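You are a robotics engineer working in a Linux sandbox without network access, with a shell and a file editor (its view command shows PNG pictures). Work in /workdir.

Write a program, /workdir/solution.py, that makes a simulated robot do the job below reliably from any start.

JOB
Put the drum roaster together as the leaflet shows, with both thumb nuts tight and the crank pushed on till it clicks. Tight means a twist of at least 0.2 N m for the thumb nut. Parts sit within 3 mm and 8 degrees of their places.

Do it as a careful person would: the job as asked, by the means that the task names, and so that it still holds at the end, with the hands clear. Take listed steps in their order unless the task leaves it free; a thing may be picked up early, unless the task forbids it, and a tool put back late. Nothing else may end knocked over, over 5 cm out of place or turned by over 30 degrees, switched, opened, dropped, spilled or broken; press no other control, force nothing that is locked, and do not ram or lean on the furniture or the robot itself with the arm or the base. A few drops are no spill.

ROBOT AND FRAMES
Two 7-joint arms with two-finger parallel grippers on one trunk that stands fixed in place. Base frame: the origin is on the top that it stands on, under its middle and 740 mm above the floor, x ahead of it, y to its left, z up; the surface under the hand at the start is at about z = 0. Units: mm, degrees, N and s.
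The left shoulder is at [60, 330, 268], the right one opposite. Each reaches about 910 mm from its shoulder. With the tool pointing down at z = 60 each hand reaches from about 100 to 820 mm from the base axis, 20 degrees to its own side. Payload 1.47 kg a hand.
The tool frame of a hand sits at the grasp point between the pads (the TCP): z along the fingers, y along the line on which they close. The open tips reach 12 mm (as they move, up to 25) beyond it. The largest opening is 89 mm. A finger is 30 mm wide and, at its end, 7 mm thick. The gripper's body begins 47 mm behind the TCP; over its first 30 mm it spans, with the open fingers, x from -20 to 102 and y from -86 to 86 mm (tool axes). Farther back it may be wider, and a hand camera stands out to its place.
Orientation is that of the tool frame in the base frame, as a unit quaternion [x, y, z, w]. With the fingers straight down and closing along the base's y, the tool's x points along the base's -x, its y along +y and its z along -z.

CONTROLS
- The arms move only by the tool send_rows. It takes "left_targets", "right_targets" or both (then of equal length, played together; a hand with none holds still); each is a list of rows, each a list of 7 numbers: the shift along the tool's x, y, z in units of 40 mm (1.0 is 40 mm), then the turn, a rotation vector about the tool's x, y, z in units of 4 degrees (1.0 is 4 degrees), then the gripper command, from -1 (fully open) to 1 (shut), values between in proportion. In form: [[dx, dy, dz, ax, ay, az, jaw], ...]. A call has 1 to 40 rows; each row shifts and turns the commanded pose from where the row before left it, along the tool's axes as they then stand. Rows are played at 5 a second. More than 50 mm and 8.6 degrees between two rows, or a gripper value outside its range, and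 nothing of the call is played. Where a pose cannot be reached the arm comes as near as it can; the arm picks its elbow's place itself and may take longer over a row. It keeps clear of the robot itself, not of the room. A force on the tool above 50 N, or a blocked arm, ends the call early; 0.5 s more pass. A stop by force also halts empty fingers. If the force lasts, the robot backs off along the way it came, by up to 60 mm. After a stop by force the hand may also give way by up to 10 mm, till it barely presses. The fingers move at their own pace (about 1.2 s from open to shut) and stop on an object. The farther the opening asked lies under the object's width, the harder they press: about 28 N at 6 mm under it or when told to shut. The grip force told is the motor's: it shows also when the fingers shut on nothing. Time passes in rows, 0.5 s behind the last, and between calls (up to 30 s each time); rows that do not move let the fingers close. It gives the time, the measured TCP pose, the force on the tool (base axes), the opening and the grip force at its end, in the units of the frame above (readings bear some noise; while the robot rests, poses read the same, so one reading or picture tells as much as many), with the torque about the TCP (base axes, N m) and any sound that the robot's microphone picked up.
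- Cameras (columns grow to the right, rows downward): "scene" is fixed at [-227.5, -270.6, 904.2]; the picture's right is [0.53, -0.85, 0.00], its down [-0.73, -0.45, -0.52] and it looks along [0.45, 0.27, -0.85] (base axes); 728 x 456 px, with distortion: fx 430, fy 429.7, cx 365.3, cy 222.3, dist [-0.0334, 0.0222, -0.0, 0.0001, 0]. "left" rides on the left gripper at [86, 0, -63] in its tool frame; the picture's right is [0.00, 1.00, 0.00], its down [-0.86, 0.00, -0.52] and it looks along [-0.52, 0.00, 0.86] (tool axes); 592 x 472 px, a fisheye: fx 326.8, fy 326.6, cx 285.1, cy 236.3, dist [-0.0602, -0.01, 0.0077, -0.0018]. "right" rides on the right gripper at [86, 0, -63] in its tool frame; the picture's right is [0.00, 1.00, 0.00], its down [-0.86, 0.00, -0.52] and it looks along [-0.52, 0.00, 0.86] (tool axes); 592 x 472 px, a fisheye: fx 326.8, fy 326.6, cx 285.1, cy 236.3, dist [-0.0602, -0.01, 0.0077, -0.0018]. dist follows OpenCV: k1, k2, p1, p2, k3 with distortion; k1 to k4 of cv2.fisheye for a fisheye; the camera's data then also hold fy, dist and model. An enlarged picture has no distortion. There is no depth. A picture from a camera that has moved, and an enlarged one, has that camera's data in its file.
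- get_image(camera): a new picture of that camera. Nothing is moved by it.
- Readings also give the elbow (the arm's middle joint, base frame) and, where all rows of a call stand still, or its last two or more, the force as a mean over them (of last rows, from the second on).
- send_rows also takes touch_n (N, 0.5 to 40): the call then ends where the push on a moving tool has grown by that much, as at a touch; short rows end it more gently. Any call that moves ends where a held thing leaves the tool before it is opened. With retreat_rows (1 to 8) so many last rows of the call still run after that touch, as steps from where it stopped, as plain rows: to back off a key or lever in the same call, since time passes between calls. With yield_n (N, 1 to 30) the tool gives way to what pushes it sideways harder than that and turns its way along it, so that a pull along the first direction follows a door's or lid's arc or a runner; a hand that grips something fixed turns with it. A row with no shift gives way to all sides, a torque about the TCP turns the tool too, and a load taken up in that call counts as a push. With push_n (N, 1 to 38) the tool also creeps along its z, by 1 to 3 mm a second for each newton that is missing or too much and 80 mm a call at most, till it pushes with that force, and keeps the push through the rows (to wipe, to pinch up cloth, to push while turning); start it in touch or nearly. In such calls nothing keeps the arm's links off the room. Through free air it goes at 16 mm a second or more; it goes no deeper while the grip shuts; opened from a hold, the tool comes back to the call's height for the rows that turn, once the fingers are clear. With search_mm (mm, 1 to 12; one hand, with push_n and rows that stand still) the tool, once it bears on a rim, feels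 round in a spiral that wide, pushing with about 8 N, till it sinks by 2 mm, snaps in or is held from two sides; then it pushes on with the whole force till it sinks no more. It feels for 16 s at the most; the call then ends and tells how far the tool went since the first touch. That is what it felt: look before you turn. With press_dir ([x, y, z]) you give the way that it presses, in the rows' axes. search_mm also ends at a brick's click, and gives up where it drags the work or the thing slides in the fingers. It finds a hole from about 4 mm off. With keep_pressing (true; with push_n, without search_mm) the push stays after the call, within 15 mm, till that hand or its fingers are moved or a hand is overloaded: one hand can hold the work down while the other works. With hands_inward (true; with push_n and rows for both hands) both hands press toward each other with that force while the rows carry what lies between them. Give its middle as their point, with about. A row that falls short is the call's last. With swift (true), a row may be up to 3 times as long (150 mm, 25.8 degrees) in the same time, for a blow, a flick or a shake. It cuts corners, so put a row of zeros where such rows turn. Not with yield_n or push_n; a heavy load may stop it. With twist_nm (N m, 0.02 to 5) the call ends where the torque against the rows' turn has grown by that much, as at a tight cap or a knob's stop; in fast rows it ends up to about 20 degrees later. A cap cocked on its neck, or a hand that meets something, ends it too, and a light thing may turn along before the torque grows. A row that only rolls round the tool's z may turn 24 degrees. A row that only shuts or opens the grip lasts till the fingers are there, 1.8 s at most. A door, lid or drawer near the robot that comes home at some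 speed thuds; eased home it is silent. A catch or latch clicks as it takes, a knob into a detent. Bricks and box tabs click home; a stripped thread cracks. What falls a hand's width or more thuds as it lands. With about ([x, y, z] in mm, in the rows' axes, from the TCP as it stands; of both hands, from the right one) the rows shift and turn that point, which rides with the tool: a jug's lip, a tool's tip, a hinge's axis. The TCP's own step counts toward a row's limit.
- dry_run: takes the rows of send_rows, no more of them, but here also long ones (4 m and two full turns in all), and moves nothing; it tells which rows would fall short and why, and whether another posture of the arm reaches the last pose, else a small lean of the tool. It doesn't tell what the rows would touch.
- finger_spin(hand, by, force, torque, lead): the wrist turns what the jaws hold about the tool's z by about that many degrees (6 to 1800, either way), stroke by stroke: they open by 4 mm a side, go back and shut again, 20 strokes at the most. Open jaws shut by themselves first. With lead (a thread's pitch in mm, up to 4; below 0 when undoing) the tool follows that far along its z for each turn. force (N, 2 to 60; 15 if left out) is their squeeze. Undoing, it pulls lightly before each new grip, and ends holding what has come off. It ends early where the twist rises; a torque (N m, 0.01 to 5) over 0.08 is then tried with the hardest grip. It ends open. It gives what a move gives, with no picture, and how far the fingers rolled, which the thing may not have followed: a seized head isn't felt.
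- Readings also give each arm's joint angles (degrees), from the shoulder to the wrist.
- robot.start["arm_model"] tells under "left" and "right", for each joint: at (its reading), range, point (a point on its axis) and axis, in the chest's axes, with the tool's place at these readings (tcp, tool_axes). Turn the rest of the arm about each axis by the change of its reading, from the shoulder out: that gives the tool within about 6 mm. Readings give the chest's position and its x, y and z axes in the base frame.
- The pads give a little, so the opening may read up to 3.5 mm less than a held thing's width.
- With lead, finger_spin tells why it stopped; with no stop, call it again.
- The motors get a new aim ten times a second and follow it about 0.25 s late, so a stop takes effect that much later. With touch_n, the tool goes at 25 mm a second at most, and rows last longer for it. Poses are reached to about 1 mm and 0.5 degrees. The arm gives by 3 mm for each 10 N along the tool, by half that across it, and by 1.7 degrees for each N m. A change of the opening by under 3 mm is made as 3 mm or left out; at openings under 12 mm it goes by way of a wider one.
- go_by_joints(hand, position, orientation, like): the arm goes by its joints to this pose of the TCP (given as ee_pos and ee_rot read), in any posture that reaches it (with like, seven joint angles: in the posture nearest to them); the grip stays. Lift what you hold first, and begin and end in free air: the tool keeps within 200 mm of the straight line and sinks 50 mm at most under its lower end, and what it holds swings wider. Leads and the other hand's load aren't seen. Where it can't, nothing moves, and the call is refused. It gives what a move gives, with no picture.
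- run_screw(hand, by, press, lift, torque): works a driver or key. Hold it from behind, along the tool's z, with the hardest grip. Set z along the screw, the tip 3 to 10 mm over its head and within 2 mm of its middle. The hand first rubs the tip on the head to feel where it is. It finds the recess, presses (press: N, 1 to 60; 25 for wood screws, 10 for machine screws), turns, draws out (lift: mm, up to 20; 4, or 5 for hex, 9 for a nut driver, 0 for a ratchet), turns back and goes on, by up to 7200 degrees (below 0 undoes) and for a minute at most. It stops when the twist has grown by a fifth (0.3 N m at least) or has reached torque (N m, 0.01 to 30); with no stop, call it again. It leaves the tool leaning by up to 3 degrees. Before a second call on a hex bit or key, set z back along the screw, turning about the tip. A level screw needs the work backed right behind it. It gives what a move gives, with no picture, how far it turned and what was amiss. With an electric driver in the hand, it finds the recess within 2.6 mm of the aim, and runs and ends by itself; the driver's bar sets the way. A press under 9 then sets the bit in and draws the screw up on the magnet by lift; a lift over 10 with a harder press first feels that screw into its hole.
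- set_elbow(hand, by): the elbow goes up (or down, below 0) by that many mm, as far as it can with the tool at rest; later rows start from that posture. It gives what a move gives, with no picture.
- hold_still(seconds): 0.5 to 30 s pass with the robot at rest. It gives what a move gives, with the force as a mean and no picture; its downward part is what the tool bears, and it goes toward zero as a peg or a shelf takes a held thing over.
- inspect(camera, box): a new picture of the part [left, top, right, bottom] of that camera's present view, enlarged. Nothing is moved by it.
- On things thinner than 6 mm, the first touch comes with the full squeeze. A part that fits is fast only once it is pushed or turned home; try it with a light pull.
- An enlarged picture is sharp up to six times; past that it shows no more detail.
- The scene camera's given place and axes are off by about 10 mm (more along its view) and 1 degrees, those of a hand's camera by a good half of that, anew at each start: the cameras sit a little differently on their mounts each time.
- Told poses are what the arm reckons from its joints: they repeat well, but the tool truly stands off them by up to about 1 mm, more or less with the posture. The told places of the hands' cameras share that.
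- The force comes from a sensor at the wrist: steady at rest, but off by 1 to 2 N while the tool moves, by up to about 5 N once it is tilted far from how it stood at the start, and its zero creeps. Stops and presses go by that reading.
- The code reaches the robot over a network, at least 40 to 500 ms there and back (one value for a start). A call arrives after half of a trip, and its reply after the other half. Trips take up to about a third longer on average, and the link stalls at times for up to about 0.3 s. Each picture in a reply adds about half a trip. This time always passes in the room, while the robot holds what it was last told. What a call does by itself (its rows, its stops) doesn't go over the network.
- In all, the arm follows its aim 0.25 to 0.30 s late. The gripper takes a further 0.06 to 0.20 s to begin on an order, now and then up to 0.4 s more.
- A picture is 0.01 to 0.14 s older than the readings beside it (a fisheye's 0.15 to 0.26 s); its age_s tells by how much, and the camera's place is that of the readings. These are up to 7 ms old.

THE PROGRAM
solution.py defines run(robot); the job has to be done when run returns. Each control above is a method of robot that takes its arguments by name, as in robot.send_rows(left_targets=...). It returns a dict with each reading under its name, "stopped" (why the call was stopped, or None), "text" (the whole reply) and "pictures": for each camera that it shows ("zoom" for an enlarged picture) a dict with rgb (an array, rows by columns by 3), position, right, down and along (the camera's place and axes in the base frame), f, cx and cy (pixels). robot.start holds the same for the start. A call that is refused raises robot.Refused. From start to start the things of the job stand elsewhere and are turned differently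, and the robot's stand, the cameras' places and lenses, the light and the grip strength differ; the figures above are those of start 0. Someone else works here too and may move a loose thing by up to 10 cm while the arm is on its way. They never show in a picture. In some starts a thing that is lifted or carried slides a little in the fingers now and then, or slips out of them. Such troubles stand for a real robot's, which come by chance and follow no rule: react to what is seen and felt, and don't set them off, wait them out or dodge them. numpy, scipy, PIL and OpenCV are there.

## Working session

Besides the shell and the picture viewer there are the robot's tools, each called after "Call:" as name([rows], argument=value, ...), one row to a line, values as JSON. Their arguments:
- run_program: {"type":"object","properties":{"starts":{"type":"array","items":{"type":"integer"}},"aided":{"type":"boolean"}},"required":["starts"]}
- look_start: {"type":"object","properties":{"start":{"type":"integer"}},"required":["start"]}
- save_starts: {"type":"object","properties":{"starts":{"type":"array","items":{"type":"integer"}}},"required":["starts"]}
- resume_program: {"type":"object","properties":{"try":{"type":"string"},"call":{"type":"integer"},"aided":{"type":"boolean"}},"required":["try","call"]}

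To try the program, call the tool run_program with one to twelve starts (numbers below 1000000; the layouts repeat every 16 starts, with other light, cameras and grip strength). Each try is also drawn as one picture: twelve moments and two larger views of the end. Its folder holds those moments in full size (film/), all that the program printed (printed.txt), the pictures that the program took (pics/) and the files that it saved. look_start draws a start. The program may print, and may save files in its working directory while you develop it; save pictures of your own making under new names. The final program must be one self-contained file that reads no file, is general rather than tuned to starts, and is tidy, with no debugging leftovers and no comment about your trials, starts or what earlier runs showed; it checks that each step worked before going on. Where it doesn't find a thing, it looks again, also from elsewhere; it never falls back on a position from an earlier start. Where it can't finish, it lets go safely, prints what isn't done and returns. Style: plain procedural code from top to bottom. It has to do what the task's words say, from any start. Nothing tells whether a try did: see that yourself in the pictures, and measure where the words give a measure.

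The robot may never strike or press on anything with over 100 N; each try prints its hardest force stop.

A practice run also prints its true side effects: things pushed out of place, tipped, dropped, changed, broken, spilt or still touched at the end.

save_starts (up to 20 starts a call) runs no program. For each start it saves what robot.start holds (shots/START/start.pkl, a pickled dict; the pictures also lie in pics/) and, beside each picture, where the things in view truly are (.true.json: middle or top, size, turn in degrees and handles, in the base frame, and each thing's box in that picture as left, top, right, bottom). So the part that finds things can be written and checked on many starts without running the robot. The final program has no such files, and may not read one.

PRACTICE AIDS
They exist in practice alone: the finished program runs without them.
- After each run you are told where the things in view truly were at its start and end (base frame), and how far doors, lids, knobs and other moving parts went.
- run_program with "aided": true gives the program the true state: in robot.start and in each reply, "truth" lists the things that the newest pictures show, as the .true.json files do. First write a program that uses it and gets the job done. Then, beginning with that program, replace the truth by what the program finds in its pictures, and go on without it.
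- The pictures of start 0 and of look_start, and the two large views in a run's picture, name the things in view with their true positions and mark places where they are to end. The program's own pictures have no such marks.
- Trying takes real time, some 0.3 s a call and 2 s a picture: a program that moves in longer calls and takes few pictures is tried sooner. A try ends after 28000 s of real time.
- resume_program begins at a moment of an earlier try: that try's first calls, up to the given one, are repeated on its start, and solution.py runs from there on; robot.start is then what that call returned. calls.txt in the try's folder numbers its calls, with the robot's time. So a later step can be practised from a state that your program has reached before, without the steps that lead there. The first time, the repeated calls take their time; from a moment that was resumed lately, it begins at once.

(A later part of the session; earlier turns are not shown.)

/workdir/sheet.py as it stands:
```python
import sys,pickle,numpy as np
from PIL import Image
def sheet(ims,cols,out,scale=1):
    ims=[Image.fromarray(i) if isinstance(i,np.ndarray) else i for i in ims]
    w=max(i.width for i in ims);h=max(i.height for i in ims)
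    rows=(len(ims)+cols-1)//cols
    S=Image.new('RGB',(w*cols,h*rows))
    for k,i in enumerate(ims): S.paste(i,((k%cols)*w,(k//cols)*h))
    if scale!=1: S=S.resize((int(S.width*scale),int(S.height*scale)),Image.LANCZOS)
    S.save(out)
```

```bash
cd /workdir && cat src/c_detect.py src/e_survey.py
```

```text
# ---------------------------------------------------------------- finding things on the bench
# Pictures are projected onto level planes. A thing's top face shows true to shape on the plane at its
# own height, where a template of its edges and of its contrast with the bench's colour picks it out.

COLOURS = {"stand": "brass", "leaflet": "any", "drum": "any", "screen": "steel", "pan": "steel", "burner": "brass",
           "crank": "red", "cap": "brass", "nut": "steel", "ring": "black"}
PATCHES = {"stand": block(-35, 35, -56, -40, 0, 1), "leaflet": block(-210, 210, 0, 16, 0, 1)}


def has_heading(thing):
    return thing["kind"] not in ("burner", "ring", "nut") or abs(thing["pose"][2, 2]) < 0.7


def grounded(kind, pose):
    """The pose raised or lowered till the shape touches the bench."""
    heights = points_of({"kind": kind, "pose": pose})[:, 2]
    return raised(pose, -heights.min()) if len(heights) else pose


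def rest(kind, level, least, step, tilt=0, spin=0, hole=0, lift=0):
    """A way to lie: the level that shows it, the least score of its template, and the turns to try."""
    lying = {"kind": kind, "pose": raised(grounded(kind, frame(ry=-tilt) @ frame(rz=spin)), lift)}
    period = 180 if kind in ("pan", "cap", "drum") and tilt != 90 else 360
    turns = np.arange(0, period, step) if has_heading(lying) else [0]
    return lying | {"level": level, "least": least, "turns": turns, "tilt": tilt, "spin": spin, "hole": hole}


STAND = rest("stand", PLATE, 0, 3, lift=PLATE) | {"turns": span(30, 3) - 90}
LEAFLET = rest("leaflet", 0, 0.6, 1) | {"turns": span(35, 1) - 90}
RESTS = {  # first the way in which each part is laid out, then those in which it may land when it falls
    "drum": [rest("drum", DRUM_REST, 0.45, 5, lift=DRUM_REST - 45), rest("drum", 45, 0.45, 5)],
    "screen": [rest("screen", 95, 0.95, 3), rest("screen", 3, 0.6, 3, 90, 90), rest("screen", 25, 0.6, 3, 90, -90)],
    "pan": [rest("pan", 18, 1.0, 4), rest("pan", 18, 1.0, 4, 180), rest("pan", 109, 0.6, 4, 90),
            rest("pan", 57, 0.6, 4, 90, 90)],
    "burner": [rest("burner", 30, 0.65, 6, hole=11), rest("burner", 21, 0.3, 6, 90), rest("burner", 41, 0.65, 6, 180)],
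    "crank": [rest("crank", 11, 0.33, 6), rest("crank", 11, 0.33, 6, 180), rest("crank", 7, 0.33, 6, 90)],
    "cap": [rest("cap", 14, 0.85, 6), rest("cap", 14, 0.7, 6, 180), rest("cap", 16, 0.7, 6, 90),
            rest("cap", 54, 0.7, 6, 90, 90)],
    "nut": [rest("nut", 14, 0.95, 10, hole=3), rest("nut", 10, 0.8, 10, 180, hole=3), rest("nut", 14, 0.2, 10, 90)],
    "ring": [rest("ring", 18, 0.65, 10, hole=13.5), rest("ring", 18, 0.65, 10, 180, hole=12),
             rest("ring", 17, 0.25, 10, 90)],
}


def ramp(value, start, end):
    return np.clip((value - start) / (end - start), 0, 1).astype(np.float32)


def colour_map(view, colour):
    """Per pixel, how far it has a colour (0 to 1). Colours are judged against that of the bare bench."""
    if "colours" not in view:
        rgb = cv2.GaussianBlur(view["rgb"].astype(np.float32), (0, 0), 0.6) + 8
        ratio, lit = np.log(rgb[..., 0] / rgb[..., 1]), rgb[..., 1] > 35
        bench = np.median(rgb[lit & (ratio < np.percentile(ratio[lit], 8) + 0.12)], 0)
        red, green, blue = np.log(rgb / bench).transpose(2, 0, 1)
        warm, yellow = red - green, green - blue
        covered = ramp(warm, 0.14, 0.34)
        maps = {"any": covered, "bare": 1 - covered, "black": ramp(green, -0.3, -0.7), "red": ramp(warm, 0.55, 0.8),
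                "steel": covered * ramp(green, -0.5, -0.2) * ramp(yellow, 0.4, 0.2) * ramp(warm, 1.0, 0.8),
                "brass": covered * np.maximum(ramp(yellow, 0.2, 0.5), 0.7 * ramp(rgb[..., 0], 235, 255))}
        view["colours"] = {name: np.uint8(255 * share) for name, share in maps.items()}
    return view["colours"][colour] / np.float32(255)


def level_grid(area, level, cell):
    xs, ys = np.meshgrid(np.arange(area[0], area[1], cell), np.arange(area[2], area[3], cell), indexing="ij")
    return np.stack([xs, ys, np.full(xs.shape, level)], -1).astype(np.float32)


def top_view(views, area, level, colour):
    """Edge directions (as doubled angles) and a colour on a level plane, in cells of 2 mm; and which were seen."""
    grid = level_grid(area, level, 2)
    total, weights = np.zeros(grid.shape, np.float32), np.full(grid.shape[:2], 1e-9, np.float32)
    for view in views:
        pixels = project(view, grid).astype(np.float32)
        eye = camera_pose(view)[:3, 3]
        rays = np.linalg.norm(grid - eye, axis=2)
        seen = in_picture(view, pixels) & (sample(unobstructed(view), pixels) > 0.5) & (rays < 2.2 * (eye[2] - level))
        fine = sample(tones(view), cv2.resize(pixels, None, fx=2, fy=2))
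        gx, gy = (cv2.Sobel(fine, cv2.CV_32F, 1 - d, d) / 8 for d in (1, 0))
        xx, yy, xy = (np.einsum("ijk,ijk->ij", a, b) for a, b in ((gx, gx), (gy, gy), (gx, gy)))
        field = cv2.resize(np.dstack([xx - yy, 2 * xy]) / (xx + yy + 40)[..., None], grid.shape[1::-1],
                           interpolation=cv2.INTER_AREA)
        weight = seen * (eye[2] - level) ** 2 / rays ** 4 * 1e5
        total += np.dstack([field, sample(colour_map(view, colour), pixels)]) * weight[..., None]
        weights += weight
    return total / weights[..., None], weights > 1e-6


def templates(lying):
    """For each turn of a resting thing, weights for the edge directions and the colour on its level."""
    kind, pose = lying["kind"], lying["pose"]
    points, tangents = points_of(lying), SHAPES[kind]["edges"][:, 3:] @ pose[:3, :3].T
    half = int(np.linalg.norm(points[:, :2], axis=1).max(initial=212 * (kind == "leaflet")) / 2) + 7
    used = (abs(points[:, 2] - lying["level"] - 2.2) < 4.55) & (abs(tangents[:, 2]) < 0.1)
    fine, coarse = (level_grid((-2 * half, 2 * half + 1) * 2, -1, cell) for cell in (1, 2))
    solids = solids_at(PATCHES.get(kind, SHAPES[kind]), pose)
    covered = np.array([hidden(solids, row, 1e6 * AXES[2]) for row in fine])
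    covered &= np.linalg.norm(fine[..., :2], axis=2) >= lying["hole"]
    depth = np.where(covered, distance_transform_edt(covered) - 0.5, 0.5 - distance_transform_edt(~covered))
    for turn in lying["turns"]:
        spin = frame(rz=turn)
        local = transform(inverse(spin), coarse)
        inside = sample(depth, local[..., 1::-1] + 2 * half)
        core, halo = np.clip(inside + 0.5, 0, 1), (inside < -2) & (inside > -10)
        if kind == "leaflet":
            halo &= local[..., 1] < 12
        pattern = np.zeros((*inside.shape, 3), np.float32)
        pattern[..., 2] = core / core.sum() - halo / halo.sum()
        cells = np.rint(transform(spin, points[used])[:, :2] / 2).astype(int) + half
        tx, ty = transform(spin, tangents[used])[:, :2].T
        np.add.at(pattern, tuple(cells.T), np.c_[ty * ty - tx * tx, -2 * tx * ty, 0 * tx] / max(len(cells), 1))
        yield pattern


def candidates(lying, views, area, count):
    """The poses in an area where a thing may rest in the given way, best first, with their scores."""
    patterns = list(templates(lying))
    half = len(patterns[0]) // 2
    padded = np.add(area, np.array([-2, 2, -2, 2]) * half)
    field, known = top_view(views, padded, lying["level"], COLOURS[lying["kind"]])
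    best, best_turn = -1.0, 0.0
    for turn, pattern in zip(lying["turns"], patterns):
        score = cv2.matchTemplate(field, pattern, cv2.TM_CCORR)
        best, best_turn = np.maximum(best, score), np.where(score > best, turn, best_turn)
    best[~known[half:-half, half:-half]] = -1
    found = []
    for _ in range(count):
        i, j = np.unravel_index(best.argmax(), best.shape)
        place = frame((area[0] + 2 * i, area[2] + 2 * j, 0), rz=best_turn[i, j])
        found.append((place @ lying["pose"], float(best[i, j])))
        cv2.circle(best, (int(j), int(i)), max(10, half // 2), -1, -1)
    return found


def clearest(views, point, blockers, count):
    """The views that show a place best: from near and from above."""
    def merit(view):
        eye, pixel = camera_pose(view)[:3, 3], project(view, point[None, None])
        seen = in_picture(view, pixel).all() and sample(unobstructed(view), pixel).all()
        blocked = hidden(blockers, point[None], eye)[0]
        return seen * (1 - 0.9 * blocked) * (eye[2] - point[2]) / np.sum((eye - point) ** 2)
    return sorted(views, key=merit, reverse=True)[:count]


def on_bench(thing, views, slack, blockers):
    """Refine the pose of a resting thing, within slack mm. Returns it with its support."""
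    kind, pose, turning = thing["kind"], thing["pose"], has_heading(thing)
    shifts = span(slack, 1.5), span(slack, 1.5), [0]
    pose = match(kind, pose, views, shifts, span(1.5 * slack * turning, 3), blockers, frame(middle_of(thing)))
    lean = 3 if kind == "crank" else 0.2
    return fit(kind, pose, views, (3, 3, 0.5, lean, lean, 3 if turning else 0.01), blockers=blockers,
               pivot=frame(middle_of(thing)))


def overlaps(thing, others):
    middle = middle_of(thing)
    inner = np.maximum(middle + (points_of(thing) - middle) * (0.8, 0.8, 0.5), (-np.inf, -np.inf, PLATE + 1))
    return (distances([solid for o in others for solid in solids_of(o)], inner) < 0).mean() > 0.15


def floor_at(point, solids):
    """The height of the bench at a point, or of something low that lies there."""
    levels = np.arange(0.5, 14)
    inside = distances(solids, np.array([(*point[:2], level) for level in levels])) < 0
    return 0.0 if inside[-1] else levels[inside].max(initial=-0.5) + 0.5


def identify(rests, views, area, least_support):
    """The things in an area that rest in one of the given ways, likeliest first, apart from the known ones."""
    blockers = [solid for thing in state["things"] for solid in solids_of(thing)]
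    found, things = [], []
    for lying in rests:
        for pose, score in candidates(lying, views, area, 6):
            thing = {"kind": lying["kind"], "pose": pose}
            thing["pose"] = raised(pose, floor_at(middle_of(thing), blockers) * (thing["kind"] != "drum"))
            if score < lying["least"] or overlaps(thing, state["things"]):
                continue
            best = clearest(views, np.r_[middle_of(thing)[:2], lying["level"]], blockers, 4)
            pose, support = on_bench(thing, best, 6, blockers)
            print("   ", thing["kind"], lying["tilt"], untwist(pose).round(1), round(score, 2), round(support, 2))  # dev
            if support > least_support:
                found.append((support * (1 + score), thing | {"pose": right_way_round(thing["kind"], pose, best)}))
    for _, thing in sorted(found, key=lambda item: -item[0]):
        if not overlaps(thing, things) and all(np.linalg.norm(middle_of(thing) - middle_of(o)) > 20 for o in things):
            things.append(thing)
    return things


def right_way_round(kind, pose, views):
    """The drum's ends differ only in the spline. A fallen screen's look alike, so it is taken to have just tipped."""
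    if kind == "drum":
        return max(pose, pose @ frame(rz=180), key=lambda p: fit("spline", p, views, [0.3] * 6, (1.5, 0.8))[1])
    if kind == "screen" and abs(pose[2, 2]) < 0.7:
        return min(pose, pose @ frame((0, 0, 94.7), ry=180), key=lambda p: gap(p, state["last seen"]["pose"])[1])
    return pose


def evidence_for(kind, pose, surplus, views, blockers):
    """How many edge points speak for a pose beyond chance, given by how much its support exceeds that of chance."""
    return surplus * sum(len(outline(SHAPES[kind], pose, view, blockers)[0]) for view in views)


def fit_leaning(thing, views, blockers):
    """Refine the pose of a thing that may lean on something. Returns it with the evidence for it."""
    pose, support = fit(thing["kind"], thing["pose"], views, (3, 3, 4, 8, 8, 4), (5, 3, 3, 1.5, 0.8, 0.5), blockers,
                        frame(middle_of(thing)))
    return pose, evidence_for(thing["kind"], pose, support - 0.36, views, blockers)


def recognise(kind, point, views):
    """How a part lies near a point on the bench, from close views. Returns its pose with the evidence for it."""
    blockers = [solid for thing in state["things"] for solid in solids_of(thing)
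                if distances([solid], point[None]) < 200]
    found, shifts = [], (span(18, 2), span(18, 2), [0])
    for lying in RESTS[kind]:
        place = (point - middle_of(lying)) * (1, 1, 0) + (0, 0, floor_at(point, blockers) * (kind != "drum"))
        for turns in np.array_split(lying["turns"], 1 + lying["turns"][-1] // 45):
            thing = {"kind": kind, "pose": shifted(lying["pose"], place)}
            thing["pose"] = match(kind, thing["pose"], views, shifts, turns, blockers, frame(middle_of(thing)))
            thing["pose"], support = on_bench(thing, views, 4, blockers)
            found += [(thing["pose"], evidence_for(kind, thing["pose"], support - 0.3, views, blockers)),
                      fit_leaning(thing, views, blockers)]
    found = [(pose, evidence) for pose, evidence in found if grounded(kind, pose)[2, 3] < pose[2, 3] + 2
             and not overlaps({"kind": kind, "pose": pose}, state["things"])]
    pose, evidence = max(found, key=lambda item: item[1], default=(frame(point), 0))
    return right_way_round(kind, pose, views), evidence


def recognise_perched(seated, height, views, blockers):
    """How a part lies askew on its seat, up to a height above it. Returns its pose with the evidence for it."""
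    kind, pivot, found = seated["kind"], frame(middle_of(seated), rz=heading(seated["pose"])), []
    shifts, turns = (span(12, 2.4), span(12, 2.4), np.arange(0, height, 2.4)), span(40 * has_heading(seated), 10)
    for rx, ry in itertools.product(span(30, 15), repeat=2):
        askew = pivot @ frame(rx=rx, ry=ry) @ inverse(pivot) @ seated["pose"]
        pose = match(kind, askew, views, shifts, turns, blockers, pivot)
        found.append(fit_leaning({"kind": kind, "pose": pose}, views, blockers))
    return max(found, key=lambda item: item[1])
# ---------------------------------------------------------------- getting to know the bench

def find_stand():
    """The stand's rough pose, from the first pictures or else from new ones."""
    for hand in (None, *HANDS):
        if hand and look_at(hand, (340, side_of(hand) * 80, 0), 450, (180, 120, 240), (15, 0)):
            state["views"].append(wide_view(hand))
        found = []
        for view in state["views"]:
            for pose, _ in candidates(STAND, [view], (150, 560, -400, 400), 3):
                pose = match("stand", pose, [view], (span(4, 2), span(4, 2), span(12, 4)), span(2, 2))
                found.append(fit("stand", pose, [view], (4, 4, 6, 1, 1, 2), reaches=(4, 2, 1.2)))
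        pose, support = max(found, key=lambda item: item[1])
        print("stand", [round(s, 2) for _, s in found])  # dev
        if support > 0.4:
            return frame((*pose[:2, 3], PLATE), rz=heading(pose))
    raise Trouble("the stand is nowhere to be seen")


def find_room(views):
    """Note the leaflet, and put walls where the bare bench ends behind and to the right of the stand."""
    stand = state["stand"]["pose"]
    state["things"] = [thing for thing in state["things"] if thing["kind"] != "leaflet"]
    x, y = stand[:2, 3]
    pose, score = candidates(LEAFLET, views, (x + 60, x + 320, y - 250, y + 250), 1)[0]
    if score > LEAFLET["least"]:
        state["things"].append({"kind": "leaflet", "pose": pose})
    local = level_grid((0, 900, -300, 700), -PLATE, 5)
    bare = np.zeros(local.shape[:2], np.float32)
    for view in views:
        pixels = project(view, transform(stand, local))
        seen = sample(colour_map(view, "bare") * unobstructed(view), pixels) * in_picture(view, pixels)
        bare = np.maximum(bare, seen)
    bare = cv2.morphologyEx(np.uint8(bare > 0.7), cv2.MORPH_OPEN, np.ones((7, 7))) > 0
    right, back = local[bare.sum(1) > 12, 0, 0].max(initial=300), local[0, bare.sum(0) > 12, 1].max(initial=200)
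    state["walls"] = [np.array([plane]) @ inverse(stand) for plane in ((-1, 0, 0, right - 10), (0, -1, 0, back - 10))]
    print("walls", right, back, "leaflet", pose[:2, 3], heading(pose), score)  # dev


def calibrate(hand):
    """Find how a hand's camera truly sits, by looking at the stand from all sides."""
    stand, sightings = state["stand"], []
    bearing = bearing_of(hand, stand["pose"][:3, 3])
    for yaw, lean in ((50, 30), (60, -5), (140, 10), (215, 28), (300, 10), (260, 0), (100, 20)):
        yaws = bearing + side_of(hand) * yaw + np.array([0, 20, -20])
        if len(sightings) == 5 or not look_at(hand, raised(stand["pose"], 55)[:3, 3], 320, yaws, (lean, 20)):
            continue
        state["views"].append(wide_view(hand))
        view = close_view(hand, points_of(stand), 20)
        pose = match("stand", stand["pose"], [view], (span(20, 2.5), span(20, 2.5), span(15, 5)), span(2, 2))
        pose, support = fit("stand", pose, [view], (4, 4, 6, 1, 1, 2), reaches=(5, 3, 1.5, 0.8, 0.6))
        print(hand, "cal", yaw, untwist(pose).round(2), round(support, 2))  # dev
        if support > 0.4:
            sightings.append((view, inverse(camera_pose(view)) @ pose))
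    if len(sightings) < 3:
        raise Trouble(f"the {hand} camera could not be calibrated")

    def errors(values):
        back = inverse(frame(values[6:9], rz=values[9]) @ frame((0, 0, 50)))
        misfits = [untwist(back @ view["told"] @ twist(values[:6]) @ seen @ frame((0, 0, 50)))
                   for view, seen in sightings]
        return np.r_[(misfits / np.array([0.2, 0.2, 0.3, 0.07, 0.07, 0.05])).ravel(),
                     values[:6] / (6, 6, 10, 0.7, 0.7, 0.7), (values[8] - PLATE) / 0.7]

    result = least_squares(errors, np.r_[np.zeros(6), stand["pose"][:3, 3], heading(stand["pose"])], loss="soft_l1")
    print(hand, "mount", result.x.round(2), "worst", abs(result.fun).max().round(1))  # dev
    state["mount"][hand] = twist(result.x[:6])
    stand["pose"] = stand[hand] = frame(result.x[6:9], rz=result.x[9])


def sweep(hand):
    """Wide views of a hand's half of the bench, back to the robot's feet."""
    for x, y, yaw in ((150, 90, 180), (130, 200, 135), (230, 400, 180)):
        side = side_of(hand)
        if look_at(hand, (x, side * y, 0), 400, -side * yaw + np.array([0, 30, -30, 60, -60]), (15, 0, 30)):
            state["views"].append(wide_view(hand))


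def kit_area():
    x, y = state["stand"]["pose"][:2, 3]
    return -60, x + 260, y - 540, y + 500


def take_stock(views):
    """Note the parts as they are laid out."""
    for kind, rests in RESTS.items():
        found = identify(rests[:1], views, kit_area(), 0.22 if kind == "drum" else 0.3)
        state["things"] += found[:2 if kind in ("cap", "nut") else 1]
        state["things"] += [{"kind": "drum rest", "pose": raised(drum["pose"], -DRUM_REST)}
                            for drum in loose("drum") if kind == "drum"]


def loose(kind):
    return [thing for thing in state["things"] if thing["kind"] == kind and not thing.get("seated")]


def forget(thing):
    state["things"] = [known for known in state["things"] if known is not thing]
    state["last seen"] = thing


def map_clutter(views):
    """Narrow down where unknown things may be: a place is free as far down as bare bench was seen through it.

    Returns the heights that are left once the known things are taken out.
    """
    grid = level_grid(ROOM, 0, 10)
    for view in views:
        bare = colour_map(view, "bare") * unobstructed(view)
        for level in range(0, state["heights"].max(), 10):
            pixels = project(view, grid + (0, 0, level + 10))
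            seen_through = in_picture(view, pixels) & (sample(bare, pixels) > 0.7)
            state["heights"][seen_through & (state["heights"] > level)] = level
    heights, shoulders = state["heights"].copy(), [state["arms"][hand]["shoulder"][:2] for hand in HANDS]
    heights[(grid[..., 0] < 70) | (np.linalg.norm(grid[..., None, :2] - shoulders, axis=3).min(2) < 150)] = 0
    for thing in state["things"]:
        level = middle_of(thing)[2] if toppled(thing) else thing["pose"][2, 3]
        heights[distances(solids_of(thing), grid.reshape(-1, 3) + (0, 0, level)).reshape(heights.shape) < 30] = 0
    state["clutter"] = np.uint8(10 * distance_transform_edt(np.arange(0, 450, 10) >= heights[..., None]).clip(0, 25))
    return heights


def views_of(point, distance, points=None, leans=(20, 0, 35)):
    """Pictures of a place from two sides: wide ones, or enlarged ones of the given points."""
    views = []
    for hand in sorted(HANDS, key=lambda h: abs(np.linalg.norm((point - state["arms"][h]["shoulder"])[:2]) - 380)):
        if len(views) < 2 and attempt(park, other(hand)):
            for yaw in (120, 240):
                yaws = bearing_of(hand, point) + yaw + np.array([0, 30, -30, 55, -55])
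                if any(look_at(hand, point, distance + more, yaws, leans) for more in (0, 90)):
                    views.append(wide_view(hand) if points is None else close_view(hand, points, 20))
    return views


def examine(kind, point):
    """Look closely whether a part lies at a point, and note how. Tells whether it does."""
    size = np.ptp(SHAPES[kind]["edges"][:, :3], axis=0).max() / 2
    views = views_of(point, 240, point + size * np.r_[AXES, -AXES])
    pose, evidence = recognise(kind, point, views)
    print("examine", kind, point.round(), upward({"pose": pose}), round(angle_between(pose[:3, :3] @ upward({"pose": pose}), AXES[2])), round(evidence))  # dev
    if evidence > 25:
        state["things"].append({"kind": kind, "pose": pose})
        map_clutter([])
    return evidence > 25


def search_for(kind):
    """Look for a missing part: first where it was last seen, then all over the bench."""
    last, examined = middle_of(state["last seen"]) * (1, 1, 0), []
    spots = level_grid(np.add(kit_area(), (190, 0, 130, 0)), 0, 260).reshape(-1, 3)
    for spot in [last] + sorted(spots, key=lambda spot: np.linalg.norm(spot - last)):
        views = views_of(spot, 360)
        area = np.repeat(spot[:2].round(), 2) + (-250, 250, -250, 250)
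        map_clutter(views)
        for point in map(middle_of, identify(RESTS[kind], views, area, 0.22)[:3]):
            if all(np.linalg.norm(point - before) > 20 for before in examined):
                examined.append(point)
                if examine(kind, point):
                    return
    state["vain searches"] += 1
    raise Trouble(f"the {kind} is nowhere to be seen")


def begin(robot):
    note(robot.start)
    state.update(robot=robot, things=[], walls=[], tried=[], plan=None, jaw=dict.fromkeys(HANDS, -1.0),
                 clutter=np.full((1, 1, 1), 250), heights=np.full(level_grid(ROOM, 0, 10).shape[:2], 270),
                 mount=dict.fromkeys(HANDS, frame()), arms={hand: arm_model(robot.start, hand) for hand in HANDS},
                 lens={hand: make_view(robot.start["pictures"][hand], hand) for hand in HANDS})
    state["views"], state["vain searches"] = list(state["lens"].values()), 0
    state["stand"] = state["last seen"] = {"kind": "stand", "pose": find_stand()}
    state["things"].append(state["stand"])
    find_room(state["views"])
    for hand in HANDS:
        park(other(hand))
        calibrate(hand)
        sweep(hand)
    find_room(state["views"])
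    take_stock(state["views"])
    state["heights"] = map_clutter(state["views"])
```

```bash
cd /workdir && cat src/d_arms.py; cat dev_wrap.py
```

```text
# ---------------------------------------------------------------- the arms

def note(reply):
    state["reading"] = reply
    state["sounds"] = state.get("sounds", "") + str(reply.get("heard", ""))
    return reply


def reading(hand, name):
    return np.array(state["reading"][f"{hand}_{name}"], float)


def tool_pose(hand):
    pose = frame(reading(hand, "ee_pos"))
    pose[:3, :3] = Rotation.from_quat(reading(hand, "ee_rot")).as_matrix()
    return pose


def opening_of(hand):
    return float(reading(hand, "grip_width"))


def joints_of(hand):
    return reading(hand, "joint angles")


def other(hand):
    return HANDS[hand == HANDS[0]]


def side_of(hand):
    return 1 if hand == "left" else -1


def bearing_of(hand, point):
    return np.degrees(np.arctan2(*(point - state["arms"][hand]["shoulder"])[1::-1]))


def downward(at=(0, 0, 0), yaw=0.0, lean=0.0):
    """A tool pose with the fingers down. Its camera is toward the robot at yaw 0, and a lean raises it."""
    return frame(at, ry=180 + lean, rz=yaw)


def arm_model(start, hand):
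    model = {key: np.array(value, float) for key, value in start["arm_model"][hand].items()}
    model["tool"] = frame(model["tcp"])
    model["tool"][:3, :3] = Rotation.from_matrix(model["tool_axes"].T).as_matrix()
    model["chest"] = frame(start["chest position"])
    model["shoulder"] = transform(model["chest"], model["point"][1])
    return model


def arm_frames(hand, joints):
    """The tool pose, a point on each joint's axis, and the axes, at the given joint angles."""
    model = state["arms"][hand]
    turn, shift, points, axes = AXES, model["chest"][:3, 3], [], []
    for point, axis, angle in zip(model["point"], model["axis"], np.radians(joints - model["at"])):
        points.append(turn @ point + shift)
        axes.append(turn @ axis)
        turn = turn @ cv2.Rodrigues(axis * angle)[0]
        shift = points[-1] - turn @ point
    pose = frame(shift)
    pose[:3, :3] = turn
    return pose @ model["tool"], np.array(points), np.array(axes)


def solve(hand, pose, joints, movable=(1, 1, 1, 1, 1, 1, 1)):
    """Joint angles near the given ones that put the tool at a pose; None if there are none within range."""
    for _ in range(30):
        tool, points, axes = arm_frames(hand, joints)
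        error = np.r_[pose[:3, 3] - tool[:3, 3], 200 * cv2.Rodrigues(pose[:3, :3] @ tool[:3, :3].T)[0].ravel()]
        if np.linalg.norm(error) < 0.3:
            joints = np.r_[joints[:6], (joints[6] + 180) % 360 - 180]
            low, high = state["arms"][hand]["range"].T
            margin, bent = np.array([8, 5, 8, 4, 8, 5, 12]), joints[3] > 35 and joints[5] > 15
            return joints if bent and (joints > low + margin).all() and (joints < high - margin).all() else None
        jacobian = np.c_[np.cross(axes, tool[:3, 3] - points), 200 * axes].T * movable
        step = np.degrees(jacobian.T @ np.linalg.solve(jacobian @ jacobian.T + 100 * np.eye(6), error))
        joints = joints + step * min(1, 25 / max(abs(step).max(), 1e-9))
    return None


def posture(hand, pose):
    """The elbow-up joint angles for a tool pose."""
    wrist = transform(pose, (0, 0, -200)) - state["arms"][hand]["shoulder"]
    bearing, yaw = np.degrees(np.arctan2([wrist[1], -pose[0, 1]], [wrist[0], pose[1, 1]]))
    sign = -side_of(hand)
    seed = np.array([sign * bearing, -10, 0, 120, 0, 60, (sign * (bearing - yaw)) % 360 - 180])
    return solve(hand, pose, seed, (1, 1, 0, 1, 1, 1, 1))


def arm_balls(hand, joints):
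    """Balls (x, y, z, radius) that cover the base with the upper arm, the forearm, and the wrist."""
    tool, points, axes = arm_frames(hand, joints)
    shoulder, elbow, wrist = points[1], points[3], points[5]
    forearm = wrist + axes[4] * ((elbow - wrist) @ axes[4])

    def chain(a, b, radius):
        count = 2 + int(np.linalg.norm(b - a) / 35)
        return np.c_[np.linspace(a, b, count), np.full(count, radius)]

    def wide(centre, axis, radius):
        return chain(centre - 45 * axis, centre + 45 * axis, radius)

    return (np.r_[chain(shoulder * (1, 1, 0), shoulder, 52), chain(shoulder, points[2], 55),
                  wide(shoulder, axes[1], 55), wide(0.7 * shoulder + 0.3 * points[2], axes[1], 55)],
            np.r_[wide(elbow, axes[3], 58), wide(0.7 * forearm + 0.3 * wrist, axes[3], 45), chain(forearm, wrist, 50)],
            np.r_[wide(wrist, axes[5], 45), chain(*transform(tool, [(0, 0, -170), (0, 0, -280)]), 45)])


# ---------------------------------------------------------------- keeping clear

ROOM = (-100, 900, -1000, 1000)


def ball_gap(a, b):
    return (cdist(a[:, :3], b[:, :3]) - a[:, 3:] - b[:, 3]).min()


def clutter_gaps(points):
    """The distances of points from where unknown things may be."""
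    return map_coordinates(state["clutter"], (points - (ROOM[0], ROOM[2], 0)).T / 10, float, 1, "nearest") - 8


def parking(hand):
    """The posture in which an arm waits: as far to its own side as the walls leave room."""
    for bearing in side_of(hand) * np.array([45, 30, 15, 0, -15]):
        pose = frame(state["arms"][hand]["shoulder"], rz=bearing) @ downward((380, 0, 130), 180)
        joints = posture(hand, pose)
        balls = np.concatenate(arm_balls(hand, joints)[1:])
        if (distances(state["walls"], balls[:, :3]) - balls[:, 3]).min() > 90:
            break
    return joints


def surroundings(hand, without=None, parked=False):
    """What a hand has to keep clear of: solids, points on their edges, and the other arm, as it is or parked."""
    things, idle = [thing for thing in state["things"] if thing is not without], other(hand)
    joints = parking(idle) if parked else joints_of(idle)
    fixed = state["walls"] + TRUNK["solids"] + solids_at(hand_shape(WIDE_OPEN), arm_frames(idle, joints)[0])
    balls = np.concatenate(arm_balls(idle, joints))
    balls[:, 3] += np.where(balls[:, 2] < 200, 16, 37)
    return {"solids": [solid - (0, 0, 0, 8) for solid in fixed] + [s for thing in things for s in solids_of(thing)],
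            "points": np.concatenate([np.zeros((0, 3))] + [points_of(thing) for thing in things]),
            "balls": balls}


def hand_clearance(tool, opening, scene, load=None):
    """The least distance of the hand, and of the (kind, grip) that it holds, from what is around."""
    form = hand_shape(round(opening))
    points, solids = transform(tool, form["skin"]), solids_at(form, tool)
    least = points[form["skin"][:, 2] < -30, 2].min() if points[:, 2].min() > 0.5 else -1
    if load:
        carried = transform(tool @ load[1], SHAPES[load[0]]["edges"][:, :3])
        points, solids = np.r_[points, carried], solids + solids_at(SHAPES[load[0]], tool @ load[1])
        from_arm = cdist(points[::4], scene["balls"][:, :3]) - scene["balls"][:, 3]
        least = min(least, carried[:, 2].min(), from_arm.min() + 6)
    centre = transform(tool, (0, 0, -40))
    reach = np.linalg.norm(points - centre, axis=1).max() + 30
    near = [s for s, d in zip(scene["solids"], per_solid(scene["solids"], centre[None])[:, 0]) if d < reach]
    corners = scene["points"][np.linalg.norm(scene["points"] - centre, axis=1) < reach]
    return min(least, distances(near, points).min(), distances(solids, corners).min(initial=1e3),
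               clutter_gaps(points).min())


def arm_clearance(hand, joints, opening, scene):
    """The least distance of the arm from its surroundings, and of the hand from both arms."""
    upper, fore, wrist = arm_balls(hand, joints)
    balls = np.r_[upper[upper[:, 2] > 200], fore, wrist]
    skin = transform(arm_frames(hand, joints)[0], hand_shape(round(opening))["skin"][::3])
    skin = np.c_[skin, np.zeros(len(skin))]
    return min((np.minimum(distances(scene["solids"], balls[:, :3]), clutter_gaps(balls[:, :3])) - balls[:, 3]).min(),
               ball_gap(np.r_[balls, skin], scene["balls"]), ball_gap(np.r_[wrist, skin], upper) - 8)


def clearances(hand, joints, opening, scene, load=None):
    return np.array([hand_clearance(arm_frames(hand, joints)[0], opening, scene, load),
                     arm_clearance(hand, joints, opening, scene)])


def line_clearance(hand, poses, opening, scene, load=None):
    """The clearance along poses that the hand passes from the elbow-up posture at the first; -99 if out of reach."""
    joints, least = posture(hand, poses[0]), 1e3
    for pose in poses:
        joints = None if joints is None else solve(hand, pose, joints)
        if joints is None or least < -2:
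            return -99.0
        least = min(least, *clearances(hand, joints, opening, scene, load))
    return least


# ---------------------------------------------------------------- moving

def send(hand, rows, **options):
    for first in range(0, len(rows), 40):
        reply = note(state["robot"].send_rows(**{f"{hand}_targets": rows[first:first + 40]}, **options))
        if reply["stopped"]:
            break
    return reply["stopped"]


def still_rows(hand, count):
    return [[0.0] * 6 + [state["jaw"][hand]]] * count


def rows_to(hand, goal, step):
    start = tool_pose(hand)
    turn, shift = untwist(inverse(start) @ goal)[3:], goal[:3, 3] - start[:3, 3]
    count = int(np.ceil(max(1, np.linalg.norm(shift) / step, np.linalg.norm(turn) / min(7, step / 2))))
    axes = [(start @ twist(np.r_[0, 0, 0, turn * i / count]))[:3, :3] for i in range(count)]
    return [np.r_[shift @ a / 40 / count, turn / 4 / count, state["jaw"][hand]].tolist() for a in axes]


def glide(hand, goal, step=25):
    """Move in a straight line through free air."""
    stopped = send(hand, rows_to(hand, goal, step) + still_rows(hand, 2))
    if stopped or gap(tool_pose(hand), goal)[0] > 8:
        raise Trouble(f"the {hand} hand did not get through: {stopped or 'out of reach'}")


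def settle(hand, goal, step=15):
    """Move to a pose, unless the hand is there, and correct what is left of the error."""
    for _ in range(3):
        error = untwist(inverse(tool_pose(hand)) @ goal)
        if abs(error[:3]).max() < 0.65 and abs(error[3:]).max() < 0.4:
            break
        glide(hand, tool_pose(hand) @ twist(error * (1 if abs(error).max() > 1.5 else 0.6)), step)


def feel(hand, goal, force, step=4):
    """Move in a straight line until the hand touches something. Tells whether it did."""
    stopped = send(hand, rows_to(hand, goal, step) + still_rows(hand, 1), touch_n=force)
    if stopped and "left the tool" in stopped:
        raise Trouble(f"a part has slipped out of the {hand} hand")
    return bool(stopped)


def set_opening(hand, width):
    state["jaw"][hand] = float(np.clip(1 - 2 * width / WIDE_OPEN, -1, 1))
    send(hand, still_rows(hand, 3))


def go_to(hand, pose, joints):
    reply = note(state["robot"].go_by_joints(hand=hand, position=pose[:3, 3].tolist(), like=joints.tolist(),
                                             orientation=Rotation.from_matrix(pose[:3, :3]).as_quat().tolist()))
    if reply["stopped"]:
        raise Trouble(f"the {hand} hand was stopped: {reply['stopped']}")


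def relax(hand):
    """Make the arm aim at the pose that it is in, so that it presses on nothing."""
    attempt(go_to, hand, tool_pose(hand), joints_of(hand))


def joint_path(start, end):
    return np.linspace(start, end, 2 + int(abs((end - start) * (2, 2, 1, 2, 1, 1, 0.6)).max() / 6))


def overhead(hand, pose):
    """A pose above the given one and well away from the arm's own base."""
    outward = (pose[:3, 3] - state["arms"][hand]["shoulder"]) * (1, 1, 0)
    radius = np.linalg.norm(outward)
    return shifted(pose, outward * (np.clip(radius, 260, 600) / radius - 1) + (0, 0, max(0, 270 - pose[2, 3])))


def detour(hand, here, there, free):
    """Free postures that join two others, found by growing a tree of moves from each; None if the trees don't meet."""
    random, trees = np.random.default_rng(0), ([[here]], [[there]])

    def grow(tree, aim):
        branch = min(tree, key=lambda stops: len(joint_path(stops[-1], aim)))
        path = joint_path(branch[-1], aim)[1:]
        passed = list(itertools.takewhile(free, path))
        tree.append(branch + passed[-1:])
        return len(passed) == len(path)

    for tree, opposite in [trees, trees[::-1]] * 60:
        joints = tree[random.integers(len(tree))][-1]
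        pose = arm_frames(hand, joints)[0] @ twist(random.normal(0, (0, 0, 0, 8, 8, 30)))
        aim = solve(hand, shifted(pose, random.normal((0, 0, 40), 70)), joints)
        if aim is not None and grow(tree, aim) and grow(opposite, aim):
            stops = trees[0][-1] + trees[1][-1][-2::-1]
            for i in range(len(stops) - 2, 0, -1):
                if all(map(free, joint_path(stops[i - 1], stops[i + 1])[1:])):
                    del stops[i]
            return stops
    return None


def route(hand, goal, load=None, without=None):
    """Postures by which the hand gets to a pose with room to spare; None if there are none."""
    scene, opening, here = surroundings(hand, without), opening_of(hand), joints_of(hand)
    there = posture(hand, goal)
    if there is None:
        return None
    ends = [(arm_frames(hand, q)[0], q, clearances(hand, q, opening, scene, load)) for q in (here, there)]
    rise, fall = (solve(hand, overhead(hand, pose), q) for pose, q, _ in ends)
    middle = posture(hand, downward((330, side_of(hand) * 230, 340), 180))

    def room_at(joints):
        """The least clearance. One that is growing from what it is at an end of the way is as good as any."""
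        tool, found = arm_frames(hand, joints)[0], clearances(hand, joints, opening, scene, load)
        growing = np.min([at_end - 2 + sum(gap(tool, pose)) / 15 for pose, _, at_end in ends], 0)
        return found[found < growing].min(initial=1e3)

    best, most_room = None, 8
    for stops in ([], [rise], [fall], [rise, fall], [rise, middle, fall], [middle, fall], [rise, middle], [middle]):
        if most_room > 25 or any(q is None for q in stops):
            continue
        stops, room = [here] + stops + [there], 1e3
        for q in np.concatenate([joint_path(a, b)[1:] for a, b in zip(stops, stops[1:])]):
            room = min(room, room_at(q))
            if room <= most_room:
                break
        else:
            best, most_room = stops, room + 1
    best = best or detour(hand, here, there, lambda q: room_at(q) > 12)
    return best and [q for a, b in zip(best, best[1:]) for q in np.linspace(a, b, 2 + int(abs(b - a)[0] / 75))[1:]]


def travel(hand, goal, load=None, without=None):
    """Go to a pose by the joints. Where that is refused for a hand that leans low, go that way in straight steps."""
    stops = route(hand, goal, load, without)
    if stops is None:
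        raise Trouble(f"no free way for the {hand} hand")
    for joints in stops:
        pose = goal if joints is stops[-1] else arm_frames(hand, joints)[0]
        try:
            if max(gap(tool_pose(hand), pose)) > 1.5:
                go_to(hand, pose, joints)
        except state["robot"].Refused:
            if max(pose[2, 2], tool_pose(hand)[2, 2]) < -0.9:
                raise
            for step in [arm_frames(hand, q)[0] for q in joint_path(joints_of(hand), joints)[3:-1:3]] + [pose]:
                glide(hand, step)
    send(hand, still_rows(hand, 2))


def approach(hand, goal, opening):
    """Go to a pose with an empty hand and set its opening. The fingers widen only there, where they have room."""
    if opening < opening_of(hand) - 1:
        set_opening(hand, opening)
    travel(hand, goal)
    if opening > opening_of(hand) + 1:
        set_opening(hand, opening)


def park(hand):
    pose = arm_frames(hand, parking(hand))[0]
    if gap(tool_pose(hand), pose)[0] > 20:
        travel(hand, pose)


def look_at(hand, point, distance, yaws, leans):
    """Point a hand's camera at a place from the first free direction of those given. Tells whether it could."""
    scene, lens = surroundings(hand), state["lens"][hand]
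    focus = transform(inverse(lens["tool"]) @ lens["told"], (0, 0, distance))
    for yaw, lean in itertools.product(yaws, leans):
        pose = downward(point, yaw, lean) @ frame(-focus)
        if line_clearance(hand, [pose], WIDE_OPEN, scene) > 25 and attempt(approach, hand, pose, WIDE_OPEN):
            return True
    return False


# ---- dev only
import pickle, time, traceback, builtins, os
np.set_printoptions(precision=2, suppress=True, linewidth=200)
LOG = open("log.txt", "w")
VIEWS, SNAPS = [], {}
def print(*a, **k):
    builtins.print("[%d %.0f]" % (CALLS[0], state.get("reading", {}).get("time", 0)), *a, **k, file=LOG, flush=True)
CALLS = [0, None]
KNOWN, HELD = [], {}
def watch(truth):
    plan = state.get("plan")
    for t in truth:
        c = np.array(t["centre"])
        if plan and plan.get("held") and t["name"].endswith(plan["thing"]["kind"]) and c[2] > t["size"][2] / 2 + 5 - 50 * (plan["thing"]["kind"] == "drum"):
            rel = np.r_[transform(inverse(tool_pose(plan["hand"])), c), t["tilt"]]
            if np.linalg.norm(rel[:3]) < 110 and (HELD.get("plan") is not plan or abs(rel - HELD["rel"])[:3].max() > 3.2) and not any(np.linalg.norm(c - p) < 2.5 for n, p, k in KNOWN):
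                print("HELD" if HELD.get("plan") is plan else "  held", t["name"], rel.round(1), c)
                HELD.update(plan=plan, rel=rel)
            continue
        if not any(n == t["name"] and np.linalg.norm(c - p) < 2.5 and abs(t["tilt"] - k) < 4 for n, p, k in KNOWN):
            if sum(n == t["name"] for n, p, k in KNOWN) >= 1 + (t["name"].split()[-1] in ("cap", "nut", "leaflet")):
                print("TRUTH", t["name"], t["centre"], t["yaw"], t["tilt"])
            KNOWN.append((t["name"], c, t["tilt"]))
class Spy:
    def __init__(self, robot):
        self.r, self.start, self.Refused = robot, robot.start, robot.Refused
    def __getattr__(self, name):
        def call(**k):
            try:
                r = getattr(self.r, name)(**k)
            except self.Refused as e:
                print("  !", name, "refused", e, k.get("position"), k.get("like")); raise
            CALLS[0] += 1
            if r.get("truth"):
                CALLS[1] = r["truth"]
                if "left_ee_pos" in r:
                    state["reading"] = r
                watch(r["truth"])
            h = k.get("hand") or ("left" if "left_targets" in k else "right")
            if name not in ("get_image", "inspect", "dry_run"):
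                extra = [l[:250] for l in r["text"].split("\n") if not l.startswith(("time:", "left_", "right_", "chest", "head pan")) and "joints allow" not in l]
                print("   .", name[:4], h[0], len(k.get(h + "_targets", [])), {a: b for a, b in k.items() if a not in (h + "_targets", "hand", "position", "orientation", "like")} or "",
                      r[h + "_ee_pos"], "F", r[h + "_wrist_force"], "T", r[h + "_torque"], "w", r[h + "_grip_width"], np.round(r[h + "_joint angles"]).astype(int) if name[0] in "gf" else "",
                      np.round(k["like"]).astype(int) if "like" in k else "", *[e.replace("the force on the tool changed by as much as was asked; the commanded pose now lies on the row's line, as far along as the tool got", "touch") for e in extra])
            return r
        return call
_make_view = make_view
def make_view(picture, hand):
    v = _make_view(picture, hand)
    v["id"] = len(VIEWS)
    VIEWS.append(dict(v, call=CALLS[0], truth=CALLS[1], rgb=cv2.imencode(".png", v["rgb"], [cv2.IMWRITE_PNG_COMPRESSION, 1])[1]))
    return v
def snapshot():
    keep = {k: v for k, v in state.items() if k not in ("robot", "views", "lens", "reading")}
    keep["reading"] = {k: v for k, v in state["reading"].items() if k != "pictures"}
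    keep["view ids"] = [v["id"] for v in state["views"]]
    SNAPS[CALLS[0]] = pickle.dumps(keep)
    print("SNAP")
_begin = begin
def begin(robot):
    if not RESUME:
        return _begin(robot)
    d = pickle.load(open("/workdir/runs/%s/pics.pkl" % RESUME[0], "rb"))
    CALLS[0] = RESUME[1]
    SNAPS.update({c: s for c, s in d["snaps"].items() if c <= RESUME[1]})
    for v in d["views"]:
        if v["call"] <= RESUME[1]:
            VIEWS.append(v)
    full = lambda v: dict(v, rgb=cv2.imdecode(v["rgb"], 1))
    state.update(pickle.loads(d["snaps"][RESUME[1]]))
    state.update(robot=robot, views=[full(VIEWS[i]) for i in state["view ids"]], lens={v["hand"]: full(v) for v in VIEWS[:2]})
    if "left_ee_pos" in robot.start:
        note(robot.start)
_run = run
def run(robot):
    try:
        _run(Spy(robot))
    except Exception:
        traceback.print_exc(limit=-2); print(traceback.format_exc())
    snapshot()
    pickle.dump(dict(views=VIEWS, snaps=SNAPS), open("pics.pkl", "wb"))
```

```bash
cd /workdir && grep -E "PLAN|sight|examine|TRUTH|Trouble|SNAP" runs/041_start84/log.txt | head -70 | cut -c1-170; cat h.py
```

```text
[63 72] SNAP
[63 72] PLAN pan right 50 6 False None
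[70 113]   sight pan [ 1.06 -0.04  0.07  0.02 -0.    0.35] 0.82
[72 116]   sight pan [ 0.07 -0.35  0.25  0.03  0.02  0.05] 0.63
[78 127] Trouble: the right hand was stopped: stopped (right hand): the held thing left the tool; the commanded pose is now the measured one.
[78 127] SNAP
[79 128] TRUTH chaff pan [313.0, 21.0, 23.0] -2.0 0
[98 168] examine pan [314.  21.   9.] [0. 0. 1.] 1 99
[98 168] SNAP
[98 168] PLAN pan right 2.4 9 (array([230.  , 130.85,   0.  ]), array([0., 0., 1.])) None
[108 195]   sight pan [-1.22  5.67  0.01  0.2   0.11 -0.07] 0.43
[110 198]   sight pan [-0.35  2.18 -0.09 -0.   -0.07 -1.89] 0.33
[110 198] Trouble: the pan is not where it was.
[110 198] SNAP
[131 244] examine pan [312.  21.   9.] [0. 0. 1.] 1 131
[131 244] SNAP
[131 244] PLAN pan left 2.4 7 (array([230.  , 130.85,   0.  ]), array([0., 0., 1.])) None
[136 264]   sight pan [ 1.07 -2.48  0.26  0.08 -0.    0.06] 0.4
[138 267]   sight pan [-0.53 -1.4   0.   -0.02  0.09 -0.33] 0.34
[138 267] Trouble: the pan is not where it was.
[138 267] SNAP
[155 302] examine pan [312.  22.   8.] [0. 0. 1.] 0 114
[155 302] SNAP
[155 302] PLAN pan left 50 7 (array([230.  , 130.85,   0.  ]), array([0., 0., 1.])) None
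[160 322]   sight pan [-4.5  -8.05 -0.27 -0.16  0.02  0.23] 0.32
[160 322] Trouble: the pan is not where it was.
[160 322] SNAP
[176 357] examine pan [312.  23.   9.] [0. 0. 1.] 1 102
[176 357] SNAP
[176 357] PLAN pan right 50 7 (array([230.  , 130.85,   0.  ]), array([0., 0., 1.])) None
[186 389]   sight pan [-3.97 -6.61  0.24 -0.11 -0.   -0.06] 0.32
[186 389] Trouble: the pan is not where it was.
[186 389] SNAP
[206 431] examine pan [312.  23.   9.] [0. 0. 1.] 1 98
[206 431] SNAP
[206 431] PLAN pan right 2.4 6 (array([230.  , 130.85,   0.  ]), array([0., 0., 1.])) None
[215 463]   sight pan [ 1.26 -2.89  0.88 -0.17  0.02 -0.02] 0.4
[217 466]   sight pan [ 0.06  0.26  0.29  0.08 -0.03 -0.64] 0.35
[217 466] Trouble: the pan is not where it was.
[217 466] SNAP
[238 511] examine pan [313.  22.   9.] [0. 0. 1.] 1 107
[238 511] SNAP
[238 511] PLAN pan left 2.4 5 (array([230.  , 130.85,   0.  ]), array([0., 0., 1.])) None
[242 533]   sight pan [-0.69  6.4  -0.55 -0.09  0.1   0.15] 0.43
[244 536]   sight pan [-0.1   1.63  0.21 -0.04 -0.05  0.07] 0.3
[244 536] Trouble: the pan is not where it was.
[244 536] SNAP
[263 577] examine pan [312.  20.   9.] [0. 0. 1.] 1 116
[263 577] SNAP
[263 577] PLAN pan right 2.4 5 (array([230.  , 130.85,   0.  ]), array([0., 0., 1.])) None
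[273 609]   sight pan [1.76 9.47 0.49 0.24 0.07 0.48] 0.34
[273 609] Trouble: the pan is not where it was.
[273 609] SNAP
[293 652] examine pan [312.  23.   9.] [0. 0. 1.] 1 93
[293 652] SNAP
[293 652] PLAN pan left 2.4 5 (array([230.  , 130.85,   0.  ]), array([0., 0., 1.])) None
[297 675]   sight pan [ 0.63 -0.12  0.98  0.03  0.02  0.03] 0.49
[299 678]   sight pan [ 0.01 -0.81  1.5  -0.07  0.07  0.01] 0.42
[300 680] TRUTH chaff pan [312.0, 21.0, 23.0] -1.0 8
[301 682] TRUTH chaff pan [314.0, 21.0, 23.0] -1.0 4
[301 682] TRUTH bearing cap [325.0, 34.0, 7.0] 163.0 0
[309 696] TRUTH chaff pan [230.0, 132.0, 9.0] -47.0 1
[312 699]   sight pan [ 0.13 -0.88 -1.07 -0.04  0.01 -0.02] 0.83
[312 699] SNAP
[312 699] PLAN pan right 50 14 False None
[320 715]   sight pan [-0.17  0.23  0.4   0.22  0.02 -0.15] 0.81
[322 718]   sight pan [ 0.04 -0.21  0.35  0.06  0.01 -0.05] 0.67
[337 743] TRUTH chaff pan [314.0, -121.0, 15.0] 83.0 0
[339 746] SNAP
[339 746] PLAN burner left 42 13 False None
import pickle,sys,time,glob,os
for f in sorted(glob.glob('/workdir/src/[a-y]_*.py')): exec(compile(open(f).read(),f,'exec'))
from sheet import sheet
from lay import truth
np.set_printoptions(precision=2,suppress=True,linewidth=200)
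state['mount']={h:np.eye(4) for h in HANDS}
if 'tool_pose' not in globals():
    def tool_pose(h):
        r=state['reading']; T=frame(r[h+'_ee_pos']); T[:3,:3]=Rotation.from_quat(r[h+'_ee_rot']).as_matrix(); return T
    def opening_of(h): return state['reading'][h+'_grip_width']
def draw(view,kind,pose,im=None,col=(255,0,0),blockers=()):
    im=view['rgb'].copy() if im is None else im
    pts,n,sc=outline(SHAPES[kind],pose,view,blockers)
    for u in project(view,transform(pose,pts)): cv2.circle(im,(int(u[0]*16),int(u[1]*16)),10,col,-1,cv2.LINE_AA,4)
    return im
def start_views(s):
    state['reading']=pickle.load(open(f'/workdir/shots/{s}/start.pkl','rb'))
    return [make_view(state['reading']['pictures'][h],h) for h in HANDS]
def load(run,start='*',call=None):
    d=pickle.load(open(glob.glob(f'/workdir/runs/{run:03d}_start{start}/pics.pkl')[0],'rb'))
    for v in d['views']: v['rgb']=cv2.imdecode(v['rgb'],1)
    if 'snaps' in d:
        state.update(pickle.loads(d['snaps'][max(c for c in d['snaps'] if call is None or c<=call)])); state['views']=[d['views'][i] for i in state['view ids']]
    else:
        state.update(d['state']); state['reading']=d['reading']
    state['lens']={v['hand']:v for v in d['views'][:2]}
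    return d['views']
def show(V,calls,cols=3,scale=0.7,out='/workdir/v/a.png'):
    ims=[]
    for v in V:
        if v['call'] in calls:
            im=v['rgb'].copy(); cv2.putText(im,str(v['call']),(5,25),0,.8,(255,255,0),2); ims.append(im)
    sheet(ims,cols,out,scale)
```

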